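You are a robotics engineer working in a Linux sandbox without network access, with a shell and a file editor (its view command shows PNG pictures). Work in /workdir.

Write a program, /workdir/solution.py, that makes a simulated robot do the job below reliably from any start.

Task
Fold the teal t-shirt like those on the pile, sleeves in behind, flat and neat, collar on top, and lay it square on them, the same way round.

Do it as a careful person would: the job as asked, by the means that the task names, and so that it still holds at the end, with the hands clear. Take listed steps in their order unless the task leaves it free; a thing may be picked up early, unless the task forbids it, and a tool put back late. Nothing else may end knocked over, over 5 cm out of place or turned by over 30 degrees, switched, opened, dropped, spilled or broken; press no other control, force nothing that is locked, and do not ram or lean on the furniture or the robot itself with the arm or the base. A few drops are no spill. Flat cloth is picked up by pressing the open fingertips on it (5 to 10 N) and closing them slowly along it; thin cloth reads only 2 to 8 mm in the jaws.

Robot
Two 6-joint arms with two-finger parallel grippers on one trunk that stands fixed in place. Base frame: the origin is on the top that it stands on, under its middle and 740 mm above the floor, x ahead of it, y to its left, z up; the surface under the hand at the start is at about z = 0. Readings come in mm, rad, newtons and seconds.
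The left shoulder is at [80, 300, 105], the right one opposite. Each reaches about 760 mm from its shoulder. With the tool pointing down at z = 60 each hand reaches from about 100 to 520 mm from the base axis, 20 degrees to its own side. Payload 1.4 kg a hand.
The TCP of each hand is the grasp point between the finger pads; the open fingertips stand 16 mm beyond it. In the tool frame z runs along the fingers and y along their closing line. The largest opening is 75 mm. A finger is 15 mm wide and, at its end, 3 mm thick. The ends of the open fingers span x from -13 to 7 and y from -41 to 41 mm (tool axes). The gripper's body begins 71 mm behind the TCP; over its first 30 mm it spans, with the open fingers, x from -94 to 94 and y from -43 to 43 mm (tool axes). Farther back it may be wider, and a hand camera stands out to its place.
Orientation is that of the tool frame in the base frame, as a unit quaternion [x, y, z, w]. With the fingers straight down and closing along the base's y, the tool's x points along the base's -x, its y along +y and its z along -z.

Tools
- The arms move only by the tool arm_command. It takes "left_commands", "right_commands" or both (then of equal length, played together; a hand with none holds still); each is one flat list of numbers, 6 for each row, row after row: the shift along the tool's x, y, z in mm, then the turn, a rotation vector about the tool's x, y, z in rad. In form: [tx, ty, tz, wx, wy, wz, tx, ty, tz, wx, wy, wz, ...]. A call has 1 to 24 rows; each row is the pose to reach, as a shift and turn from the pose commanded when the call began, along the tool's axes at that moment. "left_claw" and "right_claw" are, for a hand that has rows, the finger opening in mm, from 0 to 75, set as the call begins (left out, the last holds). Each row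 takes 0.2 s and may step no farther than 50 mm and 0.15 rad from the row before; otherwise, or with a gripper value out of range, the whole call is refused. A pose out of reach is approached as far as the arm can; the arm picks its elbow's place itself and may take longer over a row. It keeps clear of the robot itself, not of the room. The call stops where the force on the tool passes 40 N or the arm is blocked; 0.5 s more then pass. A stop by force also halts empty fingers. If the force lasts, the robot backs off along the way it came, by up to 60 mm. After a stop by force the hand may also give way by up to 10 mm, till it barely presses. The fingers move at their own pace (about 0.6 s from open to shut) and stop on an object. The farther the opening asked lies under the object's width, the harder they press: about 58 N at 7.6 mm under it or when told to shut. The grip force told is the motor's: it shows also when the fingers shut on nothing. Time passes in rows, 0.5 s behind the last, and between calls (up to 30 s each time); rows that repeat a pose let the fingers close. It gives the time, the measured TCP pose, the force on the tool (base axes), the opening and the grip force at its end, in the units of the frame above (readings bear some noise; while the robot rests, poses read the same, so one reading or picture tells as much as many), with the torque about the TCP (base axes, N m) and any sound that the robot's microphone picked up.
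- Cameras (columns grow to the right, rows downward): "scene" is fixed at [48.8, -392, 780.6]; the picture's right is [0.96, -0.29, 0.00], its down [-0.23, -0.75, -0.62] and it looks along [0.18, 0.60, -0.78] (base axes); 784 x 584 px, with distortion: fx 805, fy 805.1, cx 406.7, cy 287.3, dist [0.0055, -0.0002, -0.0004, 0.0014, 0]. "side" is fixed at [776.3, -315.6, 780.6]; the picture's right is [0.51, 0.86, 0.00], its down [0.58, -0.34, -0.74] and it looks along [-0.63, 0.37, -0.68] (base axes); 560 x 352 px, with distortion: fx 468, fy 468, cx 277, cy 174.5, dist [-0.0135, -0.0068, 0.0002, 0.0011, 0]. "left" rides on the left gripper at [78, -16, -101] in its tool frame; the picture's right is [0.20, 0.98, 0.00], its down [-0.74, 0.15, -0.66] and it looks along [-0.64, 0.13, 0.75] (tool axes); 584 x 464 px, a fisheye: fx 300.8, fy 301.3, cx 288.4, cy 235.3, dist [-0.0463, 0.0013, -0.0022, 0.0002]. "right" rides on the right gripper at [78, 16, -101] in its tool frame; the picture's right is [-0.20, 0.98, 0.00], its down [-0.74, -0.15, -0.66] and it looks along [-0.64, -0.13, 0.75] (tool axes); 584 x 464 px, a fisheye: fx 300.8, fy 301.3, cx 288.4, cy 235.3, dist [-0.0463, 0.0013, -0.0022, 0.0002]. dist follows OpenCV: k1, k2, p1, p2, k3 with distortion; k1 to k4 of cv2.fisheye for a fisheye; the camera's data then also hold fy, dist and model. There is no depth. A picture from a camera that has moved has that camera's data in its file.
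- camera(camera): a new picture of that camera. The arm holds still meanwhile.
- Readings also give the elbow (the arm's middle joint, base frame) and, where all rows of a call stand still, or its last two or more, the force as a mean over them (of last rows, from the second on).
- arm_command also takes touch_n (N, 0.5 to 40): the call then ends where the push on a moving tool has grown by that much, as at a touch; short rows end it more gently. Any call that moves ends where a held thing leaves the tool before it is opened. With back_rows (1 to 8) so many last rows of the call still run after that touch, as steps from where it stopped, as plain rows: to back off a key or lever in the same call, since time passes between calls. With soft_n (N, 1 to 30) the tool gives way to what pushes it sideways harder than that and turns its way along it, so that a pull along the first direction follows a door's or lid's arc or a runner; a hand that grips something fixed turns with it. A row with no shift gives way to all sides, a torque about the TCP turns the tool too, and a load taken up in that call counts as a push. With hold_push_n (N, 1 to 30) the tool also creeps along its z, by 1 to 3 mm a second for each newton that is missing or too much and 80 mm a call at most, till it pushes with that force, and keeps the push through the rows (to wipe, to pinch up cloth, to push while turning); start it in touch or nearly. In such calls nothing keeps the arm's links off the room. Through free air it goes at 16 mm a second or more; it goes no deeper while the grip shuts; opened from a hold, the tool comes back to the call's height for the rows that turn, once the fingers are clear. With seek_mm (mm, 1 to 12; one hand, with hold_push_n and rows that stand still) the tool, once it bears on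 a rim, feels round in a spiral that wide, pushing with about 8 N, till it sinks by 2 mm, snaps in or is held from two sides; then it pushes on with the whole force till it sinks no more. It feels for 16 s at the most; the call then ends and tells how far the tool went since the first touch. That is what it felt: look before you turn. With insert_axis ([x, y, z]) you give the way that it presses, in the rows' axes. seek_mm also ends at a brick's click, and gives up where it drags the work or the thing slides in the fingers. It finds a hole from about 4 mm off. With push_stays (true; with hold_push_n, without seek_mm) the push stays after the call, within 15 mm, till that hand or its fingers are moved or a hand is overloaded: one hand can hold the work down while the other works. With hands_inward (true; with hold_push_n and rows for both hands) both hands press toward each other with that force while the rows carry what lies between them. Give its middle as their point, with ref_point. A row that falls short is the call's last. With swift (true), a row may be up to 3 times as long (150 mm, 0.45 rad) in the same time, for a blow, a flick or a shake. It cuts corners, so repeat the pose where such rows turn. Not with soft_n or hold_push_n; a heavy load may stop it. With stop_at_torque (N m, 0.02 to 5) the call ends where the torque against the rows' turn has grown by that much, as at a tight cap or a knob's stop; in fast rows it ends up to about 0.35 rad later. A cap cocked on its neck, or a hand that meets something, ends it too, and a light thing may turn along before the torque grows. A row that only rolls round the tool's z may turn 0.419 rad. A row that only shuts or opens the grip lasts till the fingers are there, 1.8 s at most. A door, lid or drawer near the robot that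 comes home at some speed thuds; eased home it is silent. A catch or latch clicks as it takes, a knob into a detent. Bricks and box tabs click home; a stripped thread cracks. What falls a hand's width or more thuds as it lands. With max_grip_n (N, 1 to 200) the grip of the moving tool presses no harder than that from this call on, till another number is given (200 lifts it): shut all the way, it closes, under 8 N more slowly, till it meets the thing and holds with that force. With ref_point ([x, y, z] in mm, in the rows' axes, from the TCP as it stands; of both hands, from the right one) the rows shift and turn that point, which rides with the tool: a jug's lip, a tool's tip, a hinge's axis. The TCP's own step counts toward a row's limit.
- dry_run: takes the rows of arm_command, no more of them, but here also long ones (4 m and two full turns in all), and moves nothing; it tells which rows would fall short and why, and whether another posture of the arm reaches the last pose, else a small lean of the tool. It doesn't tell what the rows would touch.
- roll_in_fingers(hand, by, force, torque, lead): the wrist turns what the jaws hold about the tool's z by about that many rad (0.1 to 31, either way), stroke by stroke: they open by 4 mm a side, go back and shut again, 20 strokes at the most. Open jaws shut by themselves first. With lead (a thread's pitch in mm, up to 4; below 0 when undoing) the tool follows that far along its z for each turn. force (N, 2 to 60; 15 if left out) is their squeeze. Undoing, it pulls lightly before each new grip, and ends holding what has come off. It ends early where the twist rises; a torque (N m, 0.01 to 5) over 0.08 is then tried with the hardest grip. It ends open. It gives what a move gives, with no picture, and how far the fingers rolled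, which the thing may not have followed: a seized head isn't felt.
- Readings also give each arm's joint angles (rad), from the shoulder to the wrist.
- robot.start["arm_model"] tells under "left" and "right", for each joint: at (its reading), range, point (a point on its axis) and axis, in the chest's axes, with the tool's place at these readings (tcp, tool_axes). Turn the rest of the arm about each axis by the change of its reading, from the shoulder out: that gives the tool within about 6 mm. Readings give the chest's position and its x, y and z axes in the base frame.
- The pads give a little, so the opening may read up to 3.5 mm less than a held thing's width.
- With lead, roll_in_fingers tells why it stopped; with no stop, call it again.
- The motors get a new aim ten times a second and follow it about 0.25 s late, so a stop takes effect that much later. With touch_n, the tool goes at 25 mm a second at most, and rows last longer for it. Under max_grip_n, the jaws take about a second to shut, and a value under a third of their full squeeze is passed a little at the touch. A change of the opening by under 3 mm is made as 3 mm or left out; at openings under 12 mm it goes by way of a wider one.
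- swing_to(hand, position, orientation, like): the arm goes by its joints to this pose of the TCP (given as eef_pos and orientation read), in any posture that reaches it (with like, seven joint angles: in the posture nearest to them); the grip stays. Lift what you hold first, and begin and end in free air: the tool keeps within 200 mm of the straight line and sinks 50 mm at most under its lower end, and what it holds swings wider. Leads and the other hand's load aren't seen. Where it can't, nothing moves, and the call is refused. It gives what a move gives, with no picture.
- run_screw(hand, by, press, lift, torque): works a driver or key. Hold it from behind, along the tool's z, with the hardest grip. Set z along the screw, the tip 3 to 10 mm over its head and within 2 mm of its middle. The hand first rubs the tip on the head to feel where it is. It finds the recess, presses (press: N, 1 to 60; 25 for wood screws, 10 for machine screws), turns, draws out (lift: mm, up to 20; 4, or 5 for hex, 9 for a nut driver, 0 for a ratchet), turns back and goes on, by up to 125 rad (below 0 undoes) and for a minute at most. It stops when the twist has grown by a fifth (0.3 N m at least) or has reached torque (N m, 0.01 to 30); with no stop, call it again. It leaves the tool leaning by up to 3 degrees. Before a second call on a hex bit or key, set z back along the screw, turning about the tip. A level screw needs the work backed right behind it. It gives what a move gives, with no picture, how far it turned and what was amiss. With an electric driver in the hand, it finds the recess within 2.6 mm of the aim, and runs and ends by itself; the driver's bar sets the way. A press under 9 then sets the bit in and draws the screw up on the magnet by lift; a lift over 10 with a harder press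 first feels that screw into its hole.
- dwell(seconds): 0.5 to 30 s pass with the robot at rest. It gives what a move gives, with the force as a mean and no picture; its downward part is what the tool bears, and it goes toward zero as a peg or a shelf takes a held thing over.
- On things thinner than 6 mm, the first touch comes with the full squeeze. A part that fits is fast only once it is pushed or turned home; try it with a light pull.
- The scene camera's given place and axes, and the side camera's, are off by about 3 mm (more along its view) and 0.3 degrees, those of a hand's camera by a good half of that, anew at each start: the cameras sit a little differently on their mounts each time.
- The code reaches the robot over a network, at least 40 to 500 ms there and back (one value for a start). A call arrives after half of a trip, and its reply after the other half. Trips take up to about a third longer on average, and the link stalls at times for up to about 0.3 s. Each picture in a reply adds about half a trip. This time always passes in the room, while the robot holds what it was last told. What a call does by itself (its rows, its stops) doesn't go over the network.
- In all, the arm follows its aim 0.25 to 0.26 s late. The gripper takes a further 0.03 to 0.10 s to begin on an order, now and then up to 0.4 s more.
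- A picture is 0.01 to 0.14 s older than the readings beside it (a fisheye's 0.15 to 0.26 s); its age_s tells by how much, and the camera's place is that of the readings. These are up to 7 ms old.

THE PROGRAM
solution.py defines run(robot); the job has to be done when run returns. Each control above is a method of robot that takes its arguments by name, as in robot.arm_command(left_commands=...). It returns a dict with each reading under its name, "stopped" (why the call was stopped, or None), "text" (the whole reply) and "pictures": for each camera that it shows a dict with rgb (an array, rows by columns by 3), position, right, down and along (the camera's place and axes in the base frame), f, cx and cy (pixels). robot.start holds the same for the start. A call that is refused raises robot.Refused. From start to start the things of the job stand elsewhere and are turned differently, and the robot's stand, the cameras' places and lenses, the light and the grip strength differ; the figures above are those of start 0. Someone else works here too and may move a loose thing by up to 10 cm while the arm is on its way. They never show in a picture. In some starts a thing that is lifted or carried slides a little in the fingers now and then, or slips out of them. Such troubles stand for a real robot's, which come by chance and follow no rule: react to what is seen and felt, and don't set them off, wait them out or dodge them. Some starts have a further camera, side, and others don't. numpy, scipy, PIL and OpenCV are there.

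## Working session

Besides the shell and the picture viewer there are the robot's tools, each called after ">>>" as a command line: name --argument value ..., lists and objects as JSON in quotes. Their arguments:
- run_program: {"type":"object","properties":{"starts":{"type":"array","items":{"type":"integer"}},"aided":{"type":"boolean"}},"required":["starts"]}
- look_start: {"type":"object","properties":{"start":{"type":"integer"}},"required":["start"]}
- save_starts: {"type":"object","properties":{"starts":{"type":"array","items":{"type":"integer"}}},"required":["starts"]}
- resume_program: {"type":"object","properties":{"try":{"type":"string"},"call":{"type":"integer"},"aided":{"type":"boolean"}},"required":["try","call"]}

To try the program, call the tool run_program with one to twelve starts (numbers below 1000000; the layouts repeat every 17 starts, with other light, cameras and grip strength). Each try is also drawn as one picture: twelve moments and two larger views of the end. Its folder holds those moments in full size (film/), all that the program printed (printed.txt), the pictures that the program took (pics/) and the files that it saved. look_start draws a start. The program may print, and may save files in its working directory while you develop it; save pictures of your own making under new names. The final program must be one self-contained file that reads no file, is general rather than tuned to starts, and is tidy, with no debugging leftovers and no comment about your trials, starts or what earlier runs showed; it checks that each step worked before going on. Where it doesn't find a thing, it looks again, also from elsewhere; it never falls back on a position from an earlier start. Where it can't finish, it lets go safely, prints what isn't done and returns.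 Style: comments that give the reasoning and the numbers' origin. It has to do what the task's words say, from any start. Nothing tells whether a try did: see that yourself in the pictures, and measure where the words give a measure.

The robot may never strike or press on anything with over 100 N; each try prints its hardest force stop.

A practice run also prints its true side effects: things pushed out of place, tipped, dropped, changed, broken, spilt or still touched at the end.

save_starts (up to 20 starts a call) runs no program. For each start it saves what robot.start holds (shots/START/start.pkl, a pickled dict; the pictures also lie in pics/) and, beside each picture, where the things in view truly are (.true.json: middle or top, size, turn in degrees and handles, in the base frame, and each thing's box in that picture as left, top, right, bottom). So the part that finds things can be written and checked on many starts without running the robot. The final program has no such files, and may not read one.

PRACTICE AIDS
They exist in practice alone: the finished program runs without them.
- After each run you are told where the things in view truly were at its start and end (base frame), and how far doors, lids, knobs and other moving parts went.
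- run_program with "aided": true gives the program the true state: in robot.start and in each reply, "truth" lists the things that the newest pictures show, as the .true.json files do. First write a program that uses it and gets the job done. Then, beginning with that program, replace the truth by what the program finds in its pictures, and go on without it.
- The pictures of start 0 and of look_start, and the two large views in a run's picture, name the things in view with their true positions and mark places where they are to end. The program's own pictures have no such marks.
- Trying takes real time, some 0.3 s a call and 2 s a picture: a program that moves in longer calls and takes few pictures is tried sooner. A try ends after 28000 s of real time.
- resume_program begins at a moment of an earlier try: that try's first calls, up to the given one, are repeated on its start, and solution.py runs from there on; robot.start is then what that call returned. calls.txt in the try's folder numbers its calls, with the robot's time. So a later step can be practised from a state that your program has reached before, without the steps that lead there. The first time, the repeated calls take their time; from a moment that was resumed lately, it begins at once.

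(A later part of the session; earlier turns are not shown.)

View /workdir/dev/v.png

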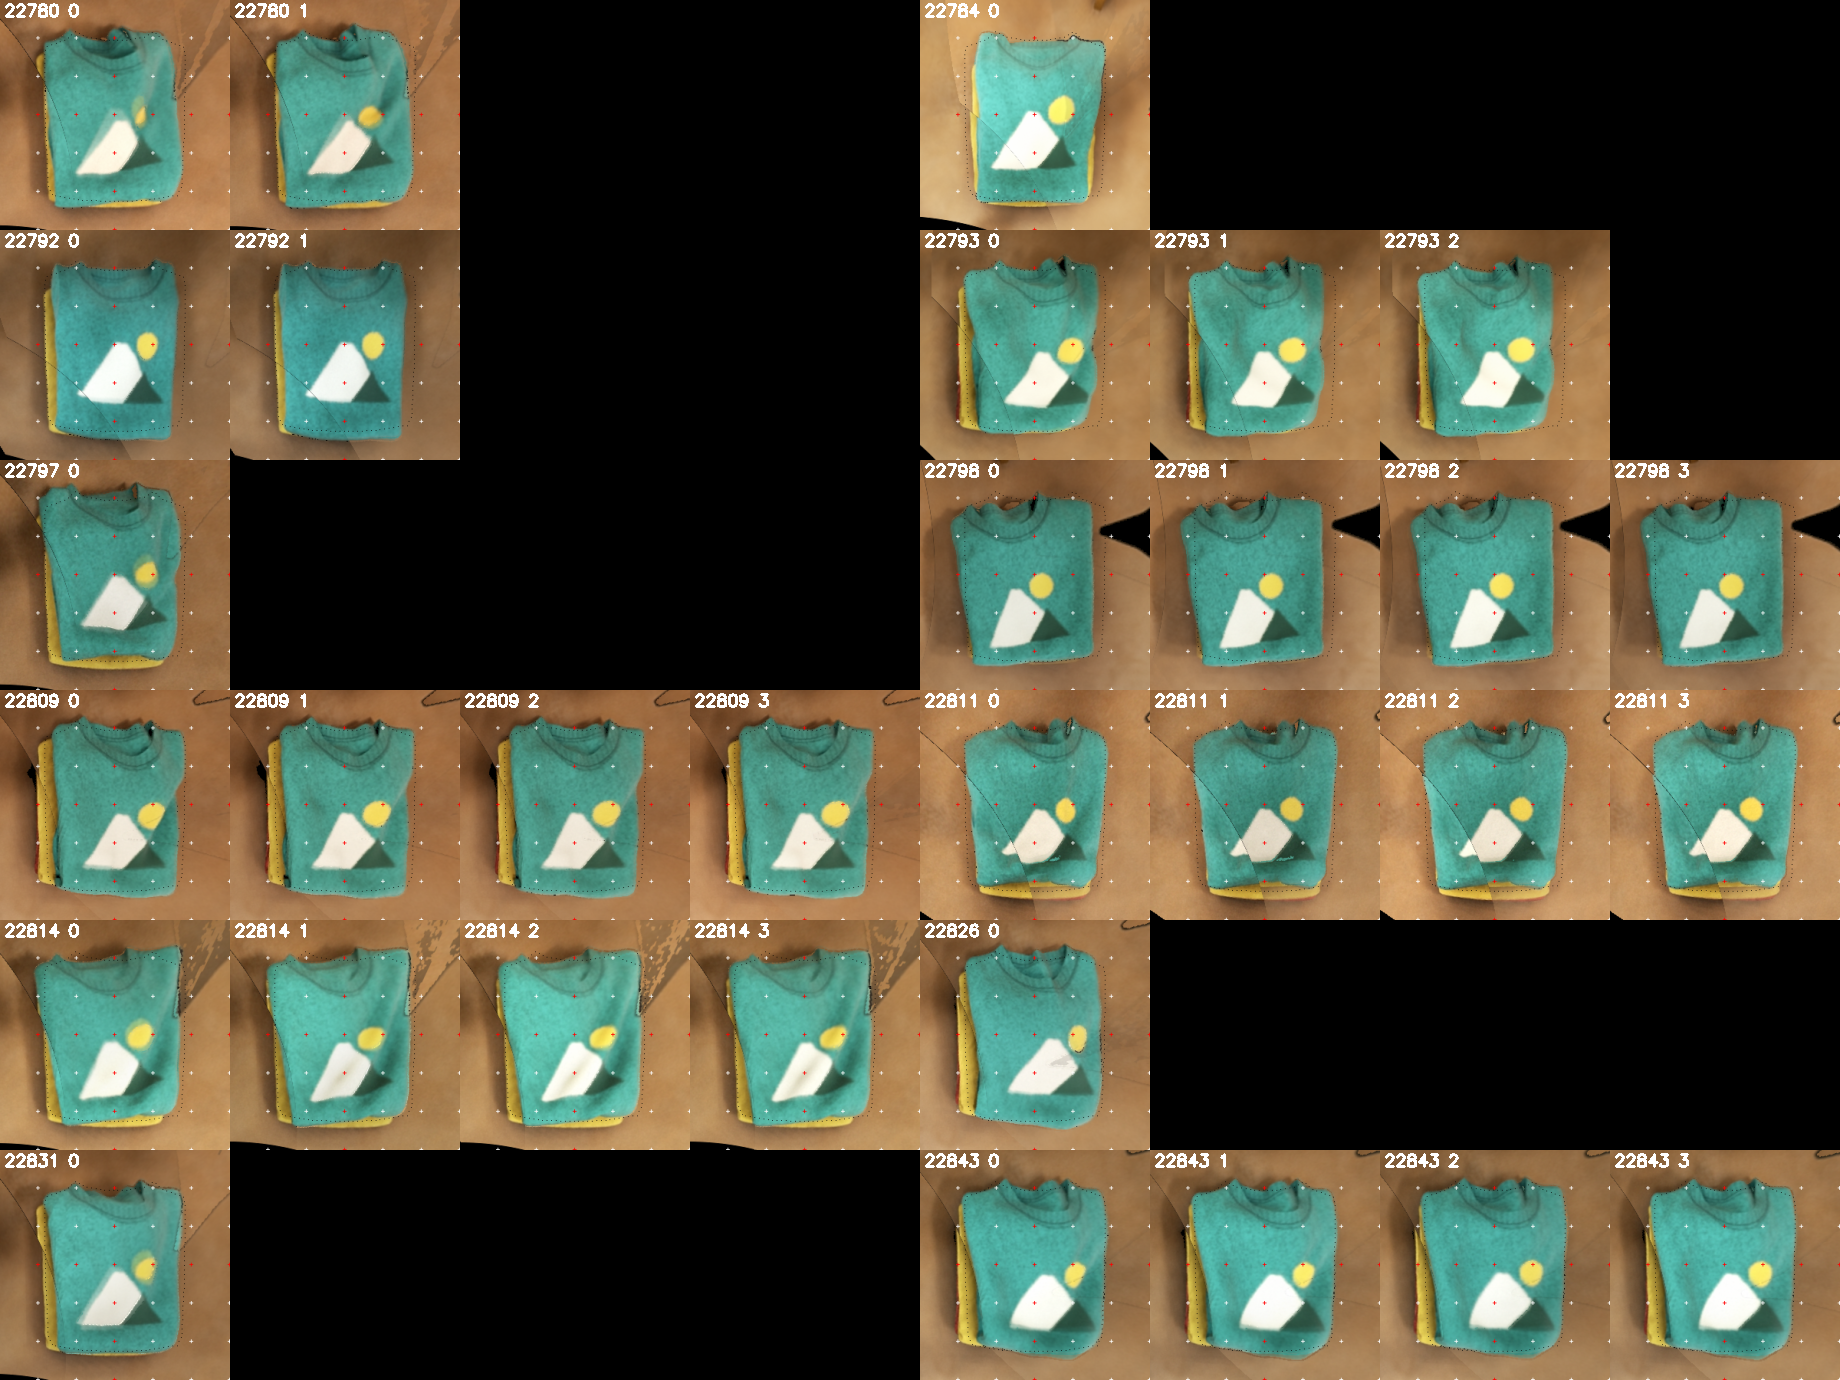

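```bash
cd /workdir/dev; wc -l p1_base.py p2_see.py p3_cloth.py p4_job.py p8_dev.py; cat mk.sh; cat p4_job.py
```

```text
  371 p1_base.py
  311 p2_see.py
  240 p3_cloth.py
  337 p4_job.py
   38 p8_dev.py
 1297 total
# mk.sh NAME: development build with variants from NAME.py; mk.sh final: the clean program
cd /workdir
if [ "$1" = final ]; then cat dev/p[1-7]_*.py | grep -v '#dev' > solution.py; else cat dev/p[1-8]_*.py dev/$1.py > solution.py; fi
python3 -m py_compile solution.py && echo built; date


# ---------------------------------------------------------------- the job

# Poses for look_pose. The first three show the table's middle from postures as different as the
# folds will use, which is what the calibration needs; the others show it farther out.
FIRST_LOOKS = [(15, 330, 125, 35), (55, 170, 130, -35), (30, 400, 100, 10, 20)]
WIDER_LOOKS = [(25, 250, 220, 0, 20), (-20, 250, 220, 0, 10), (-60, 250, 220, 0, 10)]
TWO_PLIES = 2.3     # the jaws read under 2 mm on one ply of the shirt and 2.9 or more on both
EMPTY = 0.8         # and under this on none
TRIES = 3
NUDGE_Z, NUDGE_OFF = 56, 8


class Job:
    def __init__(self, robot):
        self.bot = Robot(robot)
        self.arms = self.bot.arms
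        self.folded = []        # the sides that lie folded under
        self.shirt = None       # the latest sighting of the shirt
        self.pile = None        # the pile's frame
        self.carrier = None     # the arm nearer to the pile
        self.holding = []       # the ways of the hands that hold cloth
        self.left_to_do = "the shirt is not folded and not on the pile"

    # ---- looking

    def look_around(self, poses):
        views = []
        for pose in poses:
            self.bot.travel({h: look_pose(arm, *pose) for h, arm in self.arms.items()}, claws=dict.fromkeys(HANDS, 0))
            views += [self.bot.look(h) for h in HANDS]
        return views

    def look_down_on(self, arm, points, lowest=130):
        """One hand looks, with its fingers shut and the other hand out of the way."""
        goals = {h: other.park for h, other in self.arms.items()}
        self.bot.travel({**goals, arm.name: vantage(arm, np.array(points), lowest)}, claws=dict.fromkeys(HANDS, 0))
        return self.bot.look(arm.name)

    def find_shirt(self):
        """Find the spread shirt, and with its known outline calibrate the arms and cameras."""
        views = [View(picture, self.arms.get(camera)) for camera, picture in self.bot.reply["pictures"].items()]
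        cameras = list(self.bot.reply["pictures"])
        for poses in (FIRST_LOOKS, FIRST_LOOKS + WIDER_LOOKS):
            views += self.look_around(poses)
            frame, cover = shirt_outline().find(views, rad(np.arange(0, 360, 5)))
            self.shirt = shirt_outline().fit(views, calibrate(views, self.arms, frame))
            note("shirt", self.shirt.frame, cover * 100, self.shirt.match * 100); keep("first", views)  #dev
            if cover > 0.5 and self.shirt.match > 0.6:
                self.bot.mounts.update({c: view.own for c, view in zip(cameras, views) if c in self.bot.mounts})
                return views
            for arm in self.arms.values():
                arm.error = Arm.ERROR_MEAN.copy()
            cameras = list(self.bot.mounts)
            views = [self.bot.look(c) for c in cameras]
        raise GiveUp("no spread teal shirt was found")

    def survey(self, frame, states):
        """See where the shirt lies now, and in which of these states of folding. If it isn't
        plainly seen near the frame, look again where it seems to be, higher and with all cameras."""
        for attempt in range(TRIES):
            points = [frame.at(u, v, 10) for u in (95, 220, 345) for v in (-100, 0, 100)]
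            views = [self.look_down_on(arm, points, 130 + 40 * attempt) for arm in self.arms.values()]
            views += [self.bot.look(c) for c in self.bot.mounts if attempt]
            sightings = []
            for folded in states:
                rough, cover = shirt_outline(folded).find(views, frame.yaw + rad(np.arange(-40, 41, 5)))
                seen = shirt_outline(folded).fit(views, rough)
                sightings.append((seen.match * min(cover / 0.7, 1), seen, folded))
                note("  survey", folded, seen.frame, cover * 100, seen.match * 100, [seen.loose_corners(s)[:, 1].round() for s in folded])  #dev
            score, seen, folded = max(sightings, key=lambda s: s[0])
            keep("a%d" % (len(states[0]) - 1), views); picture("a%d" % (len(states[0]) - 1), views, seen.frame, (-60, 500), (-280, 280), 10); true_corners(self.bot, seen.frame)  #dev
            near = length(seen.frame.at(220, 0) - frame.at(220, 0)) < 60
            if score > (0.6 if near and attempt < TRIES - 1 else 0.45) and (near or attempt):
                self.shirt, self.folded = seen, folded
                return
            frame = seen.frame if score > 0.2 else frame
        raise GiveUp("the shirt no longer lies flat enough to be folded")

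    def pile_in(self, views):
        """The pile's frame in these views, and whether it is sure. The collar's notch and the
        sloping shoulders tell its ends apart: the wrong way round misses by 1 mm more on average."""
        frame, cover = PILE.find(views, rad(np.arange(0, 180, 6)))
        both = [PILE.fit(views, frame.moved(turn=turn)) for turn in (0, np.pi)]
        miss = [np.minimum(abs(seen.misses), 8).sum() / max(len(seen.misses), 1) for seen in both]
        seen = both[np.argmin(miss)]
        note("  pile", seen.frame, cover * 100, seen.match * 100, np.array(miss) * 10)  #dev
        if cover < 0.2:     # the print's yellow sun covers less than that
            return None, False
        return (seen.frame, abs(miss[0] - miss[1]) > 0.4) if seen.match > 0.7 else (frame, False)

    def pile_views(self, frame, z):
        """Two views from the carrying hand; what its fingers hide in one shows in the other."""
        return [self.look_down_on(self.carrier, [frame.at(u, v, z) for u, v in (
            (-125, -105), (125, 105), (0, 0), (125 * s, -105 * s), (125 * s, 0), (0, -105 * s))], 150) for s in (-1, 1)]

    def find_pile(self, guess):
        for _ in range(TRIES + 1):
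            if guess is None:
                views = self.look_around(WIDER_LOOKS) + [self.bot.look(c) for c in self.bot.mounts]
                guess = self.pile_in(views)[0]
                continue
            self.carrier = min(self.arms.values(), key=lambda arm: length(arm.base - guess.origin))
            frame, sure = self.pile_in(self.pile_views(guess, PILE_TOP))
            if sure and length(frame.origin - guess.origin) < 60:
                self.pile = frame
                return
            guess = frame
        raise GiveUp("the pile was not found")

    def shirt_moved(self, hands):
        """A last look before a pinch, for someone may have moved the shirt since the survey."""
        views = [self.bot.look(c) for c in (*hands, "scene")]
        seen = self.shirt.outline.stiff().fit(views, self.shirt.frame)
        note("  hover", seen.shift(self.shirt.frame), seen.match * 100, len(seen.misses), self.shirt.frame.local(seen.frame.at(206, 0)) - [206, 0], np.degrees(wrap(seen.frame.yaw - self.shirt.frame.yaw))); keep("hover%d" % len(self.folded), views); true_corners(self.bot, self.shirt.frame, "hov")  #dev
        return seen.match < 0.45 or seen.shift(self.shirt.frame) > 18

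    # ---- handling cloth

    def plans(self, planner, count=4):
        """A planner's best plans; after those, plans that go nearer to the ends of the arms' reach."""
        for caution in (1.0, 0.5):
            for arm in self.arms.values():
                arm.caution = caution
            found = list(islice(planner(), count))
            note("  plans", caution, len(found))  #dev
            for arm in self.arms.values():
                arm.caution = 1.0
            yield from found
        raise GiveUp("the hands can't reach all the places that the folds need")

    def approach(self, planner, opening):
        """Go to hover over the first plan's pinch that the robot's own check passes too."""
        for plan in self.plans(planner):
            there = self.bot.travel({w.name: hover(w.poses[0]) for w in plan}, claws={w.name: opening for w in plan})
            rows = {w.name: [w.arm.pressing(w.poses[0], 10), *map(w.arm.for_motors, w.poses[::len(w.poses) // 23 + 1])]
                    for w in plan}
            note(" plan", there, [(w.name, round(w.cost), w.poses[0][0].round().tolist(), round(np.degrees(bearing(-w.poses[0][1][:, 0]))), round(np.degrees(np.arccos(min(1, -w.poses[0][1][2, 2]))))) for w in plan])  #dev
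            if there and "fall short" not in self.bot.robot.dry_run(**self.bot.commands(rows))["text"]:
                return plan

    def pinch(self, plan, opening, newtons):
        """Press the open fingertips on the cloth and shut them along it. A hand that gets less
        than the shirt's front and back tries again, pressing harder."""
        todo, self.holding = list(plan), list(plan)
        for push in np.linspace(newtons, 10, TRIES):
            rows = self.bot.rows({w.name: [raised(w.poses[0], 18), raised(w.poses[0], 7)] for w in todo}, 20)
            for w in todo:
                above, pressing = rows[w.name][-1], w.arm.pressing(w.poses[0], push)
                rows[w.name] += [between(above, pressing, t) for t in (0.35, 0.7, 1)]
            if not self.bot.play(rows):
                break
            self.bot.hold(rows, claws=dict.fromkeys(rows, 0))
            note("   shut", [(w.name, (w.arm.pose[0] - w.poses[0][0]).round().tolist(), w.arm.gap, float(w.arm.force[2])) for w in todo])  #dev
            todo = [w for w in todo if w.arm.gap < TWO_PLIES]
            if not todo:
                return True
            self.bot.move({w.name: [raised(w.poses[0], 18)] for w in todo}, step=6,
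                          claws={w.name: opening for w in todo}, rest=2)
        self.let_go()
        return False

    def follow(self, plan, first, last, step=32, rest=0):
        """Run the ways' poses first to last. True if that went through with the cloth still held."""
        whole = self.bot.move({w.name: w.poses[first:last] for w in plan}, step, rest=rest)
        return whole and all(w.arm.gap > EMPTY for w in plan)

    def got_to(self, way, first, last):
        """The number of the pose at which a hand was stopped."""
        return first + int(np.argmin([length(p - way.arm.pose[0]) for p, _ in way.poses[first:last]]))

    def put_back(self, plan, last):
        """Lay the cloth down again along the way it came, so that it lies as it lay."""
        at = self.got_to(plan[0], 0, last)
        self.bot.move({w.name: w.poses[at:0:-1] + [raised(w.poses[0], 5)] for w in plan}, 32)
        self.let_go()

    def let_go(self, out=None):
        """Open just enough to free the cloth, since the fingers lie in its fold, and draw out."""
        claws = {w.name: 28 for w in self.holding if w.arm.gap < 28}
        out = out or {w.name: [hover(w.arm.pose)] for w in self.holding}
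        self.holding = []
        self.bot.hold(out, claws)
        self.bot.move(out, 30)

    def lay_down(self, plan, first):
        """The way's end. A stop is no reason to leave the cloth in the air: it goes on from there."""
        if not self.follow(plan, first, -2):
            self.follow(plan, self.got_to(plan[0], first, -2), -2)
        note("   down", [(w.name, (w.arm.pose[0] - w.poses[-3][0]).round().tolist(), w.arm.gap) for w in plan], self.bot.reply["clock"])  #dev
        self.let_go({w.name: w.poses[-2:] for w in plan})

    # ---- the steps

    def fold_side(self):
        frame, pinches = self.shirt.frame, SIDE_PINCHES.copy()
        if self.folded:
            # what the first side came out too wide or narrow, the second makes up for in part
            profile, side, goal = SECOND_SIDE, -self.folded[0], frame
            widths = abs(self.shirt.loose_corners(-side)[:, 1])
            pinches[:, 1] += np.clip(0.7 * (np.array(FOLDED)[:, 1] - widths), -8, 8)
        else:
            profile, pinches = FIRST_SIDE, FIRST_PINCHES
            side, goal = next(self.plans(lambda: first_folds(self.arms, frame, self.pile, self.carrier), 1))
        note("side", side, (frame.local(goal.at(217, 0)) - [217, 0]).round(), np.degrees(wrap(goal.yaw - frame.yaw)), pinches[:, 1], self.bot.reply["clock"])  #dev
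        plan = self.approach(lambda: side_folds(self.arms, profile, frame, side, goal, pinches), SIDE_OPENING)
        if self.shirt_moved(HANDS) or not self.pinch(plan, SIDE_OPENING, 7):
            return self.survey(frame, [self.folded])
        top = int(np.argmax([p[2] for p, _ in plan[1].poses])) + 1
        if not self.follow(plan, 1, top):
            self.put_back(plan, top)
            return self.survey(frame, [self.folded])
        self.lay_down(plan, top)
        self.survey(goal, [self.folded + [side], self.folded])

    def carry(self):
        """Fold the strip in half on its way to the pile. True once it is let go there."""
        self.find_pile(self.pile)
        strip = self.shirt.axis()
        note("carry", strip, self.bot.reply["clock"])  #dev
        plan = self.approach(lambda: ([way] for way in Carry(self.carrier, self.pile).ways(strip)), Carry.OPENING)
        way = plan[0]
        note("   grip flip %d pitch %.0f" % (way.grip // 11 * 2 - 1, Carry.PITCHES[way.grip]), ' '.join('%d/%d' % x if x[1] else '%d' % x[0] for x in way.info))  #dev
        if self.shirt_moved([way.name]) or not self.pinch(plan, Carry.OPENING, 8):
            self.survey(strip, [self.folded])
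            return False
        # the pauses and the slower rows let the hanging shirt's swing die down
        if not (self.follow(plan, 1, way.lifted, rest=2) and self.follow(plan, way.lifted, way.over, 22, rest=3)):
            self.put_back(plan, way.over)
            self.survey(strip, [self.folded])
            return False
        way = self.follow_pile(way, strip)
        self.lay_down([way], way.over)
        return True

    def follow_pile(self, way, strip):
        """The pile shows beside the hanging shirt. If it has been moved, go on to its new place."""
        views = [self.bot.look(way.name), self.bot.look("scene")]
        seen = PILE.fit(views, self.pile)
        note("  over", self.pile.local(seen.frame.origin), np.degrees(seen.frame.yaw - self.pile.yaw), seen.match * 100, len(seen.misses)); keep("over", views)  #dev
        if seen.match > 0.5 and seen.shift(self.pile) < 20:
            return way
        rough, cover = PILE.find(views, self.pile.yaw + rad(np.arange(-40, 41, 5)))
        seen = PILE.fit(views, rough)
        if cover < 0.3 or seen.match < 0.6 or seen.shift(self.pile) < 20:
            return way
        self.pile = seen.frame
        for other in Carry(way.arm, self.pile).ways(strip):
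            if other.grip == way.grip:
                self.follow([other], other.over - 1, other.over, 22, rest=3)
                return other
        self.put_back([way], way.over)
        raise GiveUp("the pile was moved out of the hand's reach")

    def nudge(self, start, end):
        """Set the open fingertips on the packet and draw its top along, if that is in reach."""
        try:
            way, = self.approach(lambda: nudges(self.carrier, start, end), 75)
        except GiveUp:
            return
        first, last = way.poses
        self.bot.move({way.name: [raised(first, 30), first]}, 12)
        self.bot.move({way.name: [last]}, 6, rest=1)
        note("  stroke 45", self.pile.local(start)[1].round(), self.pile.local(end)[1].round(), self.pile.local(end - start + self.pile.origin)[1].round(), self.pile.local(way.arm.pose[0]).round(), way.arm.pose[0][2].round(), way.arm.force)  #dev
        self.bot.move({way.name: [raised(last, 25), hover(raised(last, 10))]}, 15)

    def packet(self):
        """Look at the folded shirt on the pile. Gives its sighting and the v of its collar."""
        views = self.pile_views(self.pile, 52)
        seen = PACKET.fit(views, self.pile)
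        log_packet(self, views, seen)  #dev
        return seen, find_collar(views, self.pile)

    def straighten(self):
        """Hanging from one pinch can roll the packet's top to one side, where it stands up in a
        ridge. The collar shows that: draw it back to the middle, which pulls the ridge out."""
        seen, collar = self.packet()
        for _ in range(TRIES):
            if collar is None or abs(collar) < NUDGE_OFF or seen.match < 0.6:
                break
            start = collar - 35 * np.sign(collar)       # on the other side of the collar than the ridge
            end = start - np.clip(collar, -20, 20)
            self.nudge(*(self.pile.at(45, v, NUDGE_Z) for v in (start, end)))
            seen, collar = self.packet()
        return seen, collar

    def faults(self, seen, collar):
        """Print the packet's measures. Gives what is amiss by those of a neat fold."""
        corners = self.pile.local([seen.frame.at(u, v) for u, v in seen.outline.corners[:, :2]])
        low, high = corners.min(0), corners.max(0)
        edges = abs(np.r_[high - PILE_SIZE / 2, low + PILE_SIZE / 2]).max()
        collar = np.nan if collar is None else abs(collar - (low[1] + high[1]) / 2)
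        print("The packet measures %.0f by %.0f mm (the pile %.0f by %.0f)." % (*(high - low), *PILE_SIZE),
              "Its edges are within %.0f mm of the pile's, its collar %.0f mm off its middle." % (edges, collar))
        checks = [(seen.match > 0.6, "the shirt does not lie as a smooth, square packet on the pile"),
                  (abs(high - low - PILE_SIZE).max() < 25, "the packet's size is over 25 mm from the pile's"),
                  (edges < 25, "an edge is over 25 mm from the pile's"),
                  (collar < 25, "the collar does not show in the middle"),
                  (np.mean(seen.misses > 15) < 0.03, "cloth sticks out of the packet")]
        return [fault for good, fault in checks if not good]

    def work(self):
        views = self.find_shirt()
        self.find_pile(self.pile_in(views)[0])
        for _ in range(3 + TRIES):      # three steps, and some that have to be done again
            if len(self.folded) < 2:
                self.fold_side()
                self.left_to_do = "%d of 2 sides are folded, and the shirt is not on the pile" % len(self.folded)
            elif self.carry():
                self.left_to_do = "the shirt is laid on the pile but not checked"
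                self.left_to_do = "; ".join(self.faults(*self.straighten()))
                return
        raise GiveUp("the cloth could not be kept hold of")

    def finish(self):
        """Put down what is still held, and take the hands clear."""
        if self.holding:
            self.bot.move({w.name: [w.arm.eased(raised(w.arm.pose, min(PILE_TOP + 30 - w.arm.pose[0][2], 0)))]
                           for w in self.holding}, 25)
            self.let_go()
        self.bot.travel({h: arm.eased(raised(arm.park, 70)) for h, arm in self.arms.items()})


def run(robot):
    begin(robot)  #dev
    job = Job(robot)
    try:
        job.work()
    except (GiveUp, robot.Refused) as reason:
        job.left_to_do += " (%s)" % reason
    finally:
        try:
            job.finish()
        except robot.Refused as reason:
            print("The hands could not be drawn back:", reason)
    print("Not done: " + job.left_to_do if job.left_to_do else "The shirt lies folded on the pile.")
```

```bash
cd /workdir/dev; cat p3_cloth.py
```

```text
# ---------------------------------------------------------------- planning

def dense(corners, step):
    """Points along a polygonal way; its first three coordinates measure the step."""
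    corners = np.array(corners, float)
    legs = [np.linspace(a, b, int(length((b - a)[:3]) / step) + 2)[1:] for a, b in zip(corners, corners[1:])]
    return np.vstack([corners[:1], *legs])


def hover(pose):
    """The pose from which a hand comes down to this one: 55 mm back, partly along its fingers."""
    return pose[0] - 35 * pose[1][..., 2] + 20 * UP, pose[1]


class Way:
    """One hand's poses from a pinch to its letting go (the last two draw it out), and how
    awkward they are."""

    def __init__(self, arm, points, axes, cost):
        self.arm, self.name, self.poses, self.cost = arm, arm.name, list(zip(points, axes)), cost


# A side is folded under like this. Both hands pinch the line where the fold is to run, and lift
# it till the side hangs free, going towards the shirt's middle so that the rest is not dragged.
# They then come down outwards, so that the side trails and the body comes to lie over it.
# Rows: the hem hand's way outwards and its height, the same for the shoulder hand (which has the
# sleeve's length to lift), and the share made so far of any shift of the whole shirt.
SIDE_START = [(0, 3, 0, 3, 0), (0, 28, 0, 28, 0)]
# The first side goes far in and comes back low: brushing the top draws its sleeve out flat.
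FIRST_SIDE = SIDE_START + [(-148, 118, -205, 175, 0), (-138, 100, -190, 148, 0), (-105, 82, -140, 125, 0),
                           (-55, 34, -60, 42, 0.1), (-20, 20, -20, 22, 0.95), (0, 8, 0, 8, 1)]
# The second has less body to go over. It comes down at 45 degrees, as slack would leave a ridge.
SECOND_SIDE = SIDE_START + [(-135, 105, -175, 152, 0), (-95, 95, -135, 138, 0), (-42, 42, -55, 58, 0),
                            (-15, 18, -15, 20, 0), (0, 8, 0, 8, 0)]
# The hem hand's and the shoulder hand's pinch (u, v). They leave the strip nearly as wide as the
# pile at the shoulders, and 155 mm wide at half length: there both sides, 166 mm from the middle
# when spread, must reach across the middle to be gripped with the body.
SIDE_PINCHES = np.array([(50.0, 72.5), (385.0, 88.0)])
FIRST_PINCHES = SIDE_PINCHES + [(0, 0), (0, 5)]
SIDE_OPENING = 40       # gathers a tuft that holds, and takes little of the side's width


def side_tracks(profile, frame, side, goal, pinches):
    """Both hands' tracks and turns for folding one side under while the shirt moves to the goal."""
    hem, shoulder = (frame.at(u, side * v) for u, v in pinches)
    middle, half, out = (hem + shoulder) / 2, (shoulder - hem) / 2, side * frame.v
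    shift, turn = goal.at(*frame.local(middle)) - middle, wrap(goal.yaw - frame.yaw)
    far = length(shift) + abs(turn) * 200 + 1e-3
    way = dense([(s, share * far, z, s0, z0) for s0, z0, s, z, share in profile], 28)
    s, share, z, s0, z0 = way.T[..., None] / np.array([1, far, 1, 1, 1])[:, None, None]
    # the hem hand closes in as the other rises above it: the cloth between them can't stretch
    span = np.sqrt((2 * length(half)) ** 2 - (s - s0) ** 2 - (z - z0) ** 2)
    turns = share * turn * UP
    tracks = [middle + share * shift + (rot(turns) @ p[..., None])[..., 0]
              for p in (s0 * out + z0 * UP + half - span * unit(half), s * out + z * UP + half)]
    tracks = [np.vstack([t, t[-1] + 15 * UP, t[-1] + 55 * UP]) for t in tracks]
    return tracks, bearing(half), np.vstack([turns, turns[-1], turns[-1]])


def level_grips(line):
    """Tool axes with both fingertips at one height and the jaws across the line, and their
    prices. Upright and square is best."""
    options = [(line + flip + rad(skew), rad(pitch), 2 * abs(skew) + pitch ** 2 / (50 if pitch > 0 else 20))
               for flip in (0, np.pi) for skew in (0, -10, 10, -20, 20) for pitch in (-20, -10, 0, 10, 20, 28, 36, 44)]
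    return np.array([tool(yaw, pitch) for yaw, pitch, _ in options]), np.array([o[2] for o in options])


def nudges(arm, start, end):
    """The ways to draw the fingertips side by side from start to end, the least awkward first."""
    grips, costs = level_grips(bearing(end - start))
    costs += np.degrees(length(rotvec(arm.pose[1].T @ grips))) / 15     # spare the wrist half turns
    for R, cost in zip(grips[np.argsort(costs)], np.sort(costs)):
        # a pitched finger touches with a corner of its end, which spans -13 to 7 mm (robot's data)
        ends = np.array([start, end]) - min(-13 * R[2, 0], 7 * R[2, 0]) * UP
        poses = np.vstack([ends, hover((ends, R))[0]]), np.array([R] * 4)
        if arm.reaches(poses).all() and arm.free(arm.balls(poses)).min() > 10:
            yield [Way(arm, ends, [R, R], cost)]


def side_ways(arm, points, line, turns):
    """The ways in which a hand can pinch at the first point, with the jaws closing across the
    line, and then follow the points while it makes these turns."""
    grips, costs = level_grips(line)
    fit = arm.reaches((points[0], grips)) & arm.reaches(hover((points[0], grips)))
    if not fit.any():
        return []
    axes, lean, whole = arm.leaned(points, rot(turns) @ grips[fit][:, None])
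    axes[:, 0] = grips[fit]
    aims = arm.for_motors((points[::2], axes[:, ::2]))
    balls = arm.balls(aims)
    twist = abs(arm.solve(aims)[..., 5]).max(-1)
    costs = costs[fit] + np.degrees(lean[:, 0] + lean[:, -1] / 2 + lean.max(-1) / 4 + twist / 20)
    good = whole & (arm.free(balls).min(-1) > 10)
    return [(Way(arm, points, a, c), b) for a, b, c in zip(axes[good], balls[good], costs[good])]


def side_folds(arms, profile, frame, side, goal, pinches=SIDE_PINCHES, gap=30):
    """Pairs of ways for a side fold that keep the arms apart, the least awkward first."""
    tracks, line, turns = side_tracks(profile, frame, side, goal, pinches)
    both = []
    for hands in (HANDS, HANDS[::-1]):
        first = side_ways(arms[hands[0]], tracks[0], line, turns)
        second = side_ways(arms[hands[1]], tracks[1], line, turns) if first else []
        both += [(a, b) for a in first for b in second]
    for (a, a_balls), (b, b_balls) in sorted(both, key=lambda pair: pair[0][0].cost + pair[1][0].cost):
        if apart(a_balls[0], b_balls[0]) > gap and apart(a_balls, b_balls).min() > gap:
            yield a, b


class Carry:
    """The last fold and the way to the pile, in one. One hand pinches the strip across its middle
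    and lifts it, so that both halves hang down back to back. It sets the shoulders down on the
    pile's collar end and comes down towards the other end, so the hem half ends underneath."""

    PINCH_U = 206       # a little below the middle, so that the hem ends well inside the packet
    OPENING = 75        # a wide pinch gathers the folded sides too, and they stiffen the crease
    HANG = 448 - PINCH_U - (OPENING - 8) / 2    # the collar's tips hang this far under the fingertips
    HIGH = PILE_TOP + HANG + 28                 # so that they pass over the pile
    # Stations of the lift (z, the hand's roll about the crease in degrees) and, from the pile's
    # middle, of the laying (u, z, roll): over its collar end, touching it, and down at its other
    # end, where the fold bulges 20 mm beyond the fingertips.
    LIFT = [(5, 0), (30, 0), (100, 0), (HANG - 15, 0), (HIGH, 0)]
    LAY = [(115, HIGH, 0), (111, PILE_TOP + HANG - 12, 0), (21, PILE_TOP + 117, 20),
           (-70, PILE_TOP + 34, 40), (-90, PILE_TOP + 20, 40)]
    # The jaws close exactly along the strip, else the halves would hang askew. That leaves the
    # hand's two ways round, and its pitch to either side.
    PITCHES = np.tile(np.arange(-30, 31, 6), 2)
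    GRIPS = np.array([tool(yaw, pitch) for yaw, pitch in zip(rad(np.repeat([-90, 90], 11)), rad(PITCHES))])
    # Where it has to, the hand takes another roll, and at a high price tilts the crease.
    ROLLS, TILTS = (a.ravel() for a in np.meshgrid(np.arange(-20, 81, 10), [0, -5, 5, -10, 10, -20, 20]))
    LEANS = rot(-rad(ROLLS)[:, None] * [0, 1, 0]) @ rot(rad(TILTS)[:, None] * [1, 0, 0])

    def __init__(self, arm, pile):
        self.arm = arm
        self.points = [pile.at(u, 0, z) for u, z, _ in self.LAY]
        every = np.arange(len(self.GRIPS))
        self.axes, costs = zip(*(self.stances(p, pile.yaw, roll, every)
                                 for p, (_, _, roll) in zip(self.points, self.LAY)))
        self.costs = sum(costs) * 0.6

    def stances(self, point, yaw, roll, grips):
        """For these grips, the best tool axes at this point and their price."""
        tried = rot(yaw * UP) @ self.LEANS @ self.GRIPS[grips, None]
        good = self.arm.reaches((point, tried))
        gap = np.zeros(good.shape)
        if good.any():
            gap[good] = self.arm.free(self.arm.balls((point, tried[good])))
        price = self.TILTS ** 2 / 4 + (self.ROLLS - roll) ** 2 / 300 + np.maximum(30 - gap, 0) / 3
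        price[gap < 10] = np.inf
        return tried[np.arange(len(tried)), price.argmin(1)], price.min(1)

    def pinches(self, strips):
        """For each strip and grip the tool axes at the pinch, and the price without the lift's."""
        points = np.array([strip.at(self.PINCH_U, 0, self.LIFT[0][0]) for strip in strips])[:, None]
        axes = rot(np.array([strip.yaw * UP for strip in strips]))[:, None] @ self.GRIPS
        fit = self.arm.reaches((points, axes)) & self.arm.reaches(hover((points, axes)))
        return axes, np.where(fit, self.costs + self.PITCHES ** 2 / 12, np.inf)

    def ways(self, strip):
        """The ways from the strip to the pile, the least awkward first."""
        arm, ((first,), (costs,)) = self.arm, self.pinches([strip])
        grips = np.argsort(costs)[:min(np.isfinite(costs).sum(), 8)]
        if len(grips) == 0:
            return
        points = [strip.at(self.PINCH_U, 0, z) for z, _ in self.LIFT]
        axes, prices = zip(*(self.stances(p, strip.yaw, roll, grips)
                             for p, (_, roll) in zip(points[2:], self.LIFT[2:])))
        stations = np.stack([first[grips], first[grips], *axes, *(a[grips] for a in self.axes)], 1)
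        costs = costs[grips] + sum(prices) * 0.6
        track = dense(np.c_[points + self.points, np.arange(stations.shape[1])], 30)
        k = np.minimum(track[:, 3].astype(int), stations.shape[1] - 2)
        for i in np.argsort(costs)[:np.isfinite(costs).sum()]:
            A = stations[i]
            turns = (track[:, 3] - k)[:, None] * rotvec(A[k].swapaxes(1, 2) @ A[k + 1])
            R, _, whole = arm.leaned(track[:, :3], A[k] @ rot(turns))
            # The cloth hangs evenly from a point 6 mm off the tool's axis (the fingers span -13 to
            # 7 mm) and 22 mm above the fingertips. That is to be over the strip's middle.
            aside = [6, 0, 0] + A[0].T @ (22 * A[0][:, 2] * [1, 1, 0])
            tips, back = track[:, :3] + R @ aside, -R[-1, :, 2]
            out = [arm.eased((tips[-1] + d, R[-1])) for d in (20 * back, 45 * back + 20 * UP)]
            poses = np.vstack([tips, [p for p, _ in out]]), np.concatenate([R, [Q for _, Q in out]])
            smooth = abs(np.diff(arm.solve(poses), axis=0)).max() < 0.7
            if whole and smooth and arm.reaches(poses, 0.3).all() and arm.free(arm.balls(poses)).min() > 5:
                way = Way(arm, *poses, costs[i])
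                way.grip = grips[i]
                way.lifted, way.over = (int(np.argmax(track[:, 3] > len(points) - j - 1e-6)) + 1 for j in (1, 0))
                way.info = [(round(np.degrees(np.arctan2(M[0, 2], M[2, 2])) * -1), round(np.degrees(np.arcsin(-M[1, 2])))) for M in [rot(-(strip.yaw if j < len(points) else bearing(self.points[0] - self.points[-1])) * UP) @ A[j] @ self.GRIPS[grips[i]].T for j in range(2, len(A))]]  #dev
                yield way


def has_room(frame, side, pile, arms):
    """Whether the shirt, with that side folded, would lie clear of the pile and the robot."""
    rim = shirt_outline([side]).points[::15, :2]
    points = frame.origin + rim @ [frame.u, frame.v]
    # the mast's foot has a radius of 50 mm; an arm's foot is a plate of 70 by 190 mm
    boxes = [(pile.local(points), PILE_SIZE / 2, 30), (points[:, :2], 0, 65)]
    boxes += [((points - arm.base)[:, :2], [35, 95], 15) for arm in arms.values()]
    return all(length(np.maximum(abs(p) - half, 0)).min() > gap for p, half, gap in boxes)


def first_folds(arms, frame, pile, carrier):
    """Yields which side to fold first and where the shirt is to lie after it. Only this fold can
    move the shirt (a later drag would undo it), so it has to bring it where the other two steps
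    are within reach. The shirt is drawn towards the folded side, and as little as need be."""
    carry, options = Carry(carrier, pile), []
    for side, out, along, turn in product((-1, 1), range(0, 181, 30), (0, 30, 60, 90), range(-35, 36, 5)):
        # no pinch may go inwards, nor mostly along the fold: cloth can only be pulled
        if out + 10 >= 190 * rad(abs(turn)) and along <= 0.6 * out:
            options.append((0.08 * out + 0.2 * along + turn ** 2 / 40 + abs(turn) / 5, side,
                            frame.moved(along, side * out, rad(turn), about=217)))
    # The strip ends up within 14 mm and 3 degrees of where it is meant to. An option pays dearly
    # for each such error that would put it out of the carrying hand's reach.
    errors = list(product((-14, 14), (-14, 14), rad([-3, 3])))
    strips = [goal.moved(*error, about=217) for _, _, goal in options for error in errors]
    hopes = np.minimum(carry.pinches(strips)[1].min(1), 80).reshape(len(options), -1).mean(1)

    def prices(cost, side, goal, hope):
        """The option's price as it is looked into. A rebate for each check passed ends the search
        at a good option; proving it the best would take long."""
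        yield cost + hope
        if cost > 0 and not has_room(goal, side, pile, arms):
            yield np.inf
        way = next(carry.ways(goal), None)
        cost += max(way.cost, hope) - 4 if way else np.inf
        for fold in ((SECOND_SIDE, goal, -side, goal), (FIRST_SIDE, frame, side, goal, FIRST_PINCHES)):
            yield cost
            plan = next(side_folds(arms, *fold, gap=35), None)
            cost += (plan[0].cost + plan[1].cost) / 8 - 4 if plan else np.inf
        yield cost

    searches = [prices(*option, hope) for option, hope in zip(options, hopes)]
    costs = np.array([next(search) for search in searches])
    while np.isfinite(costs.min()):
        best = costs.argmin()
        costs[best] = next(searches[best], -1)
        if costs[best] < 0:
            costs[best] = np.inf
            yield options[best][1:]
```

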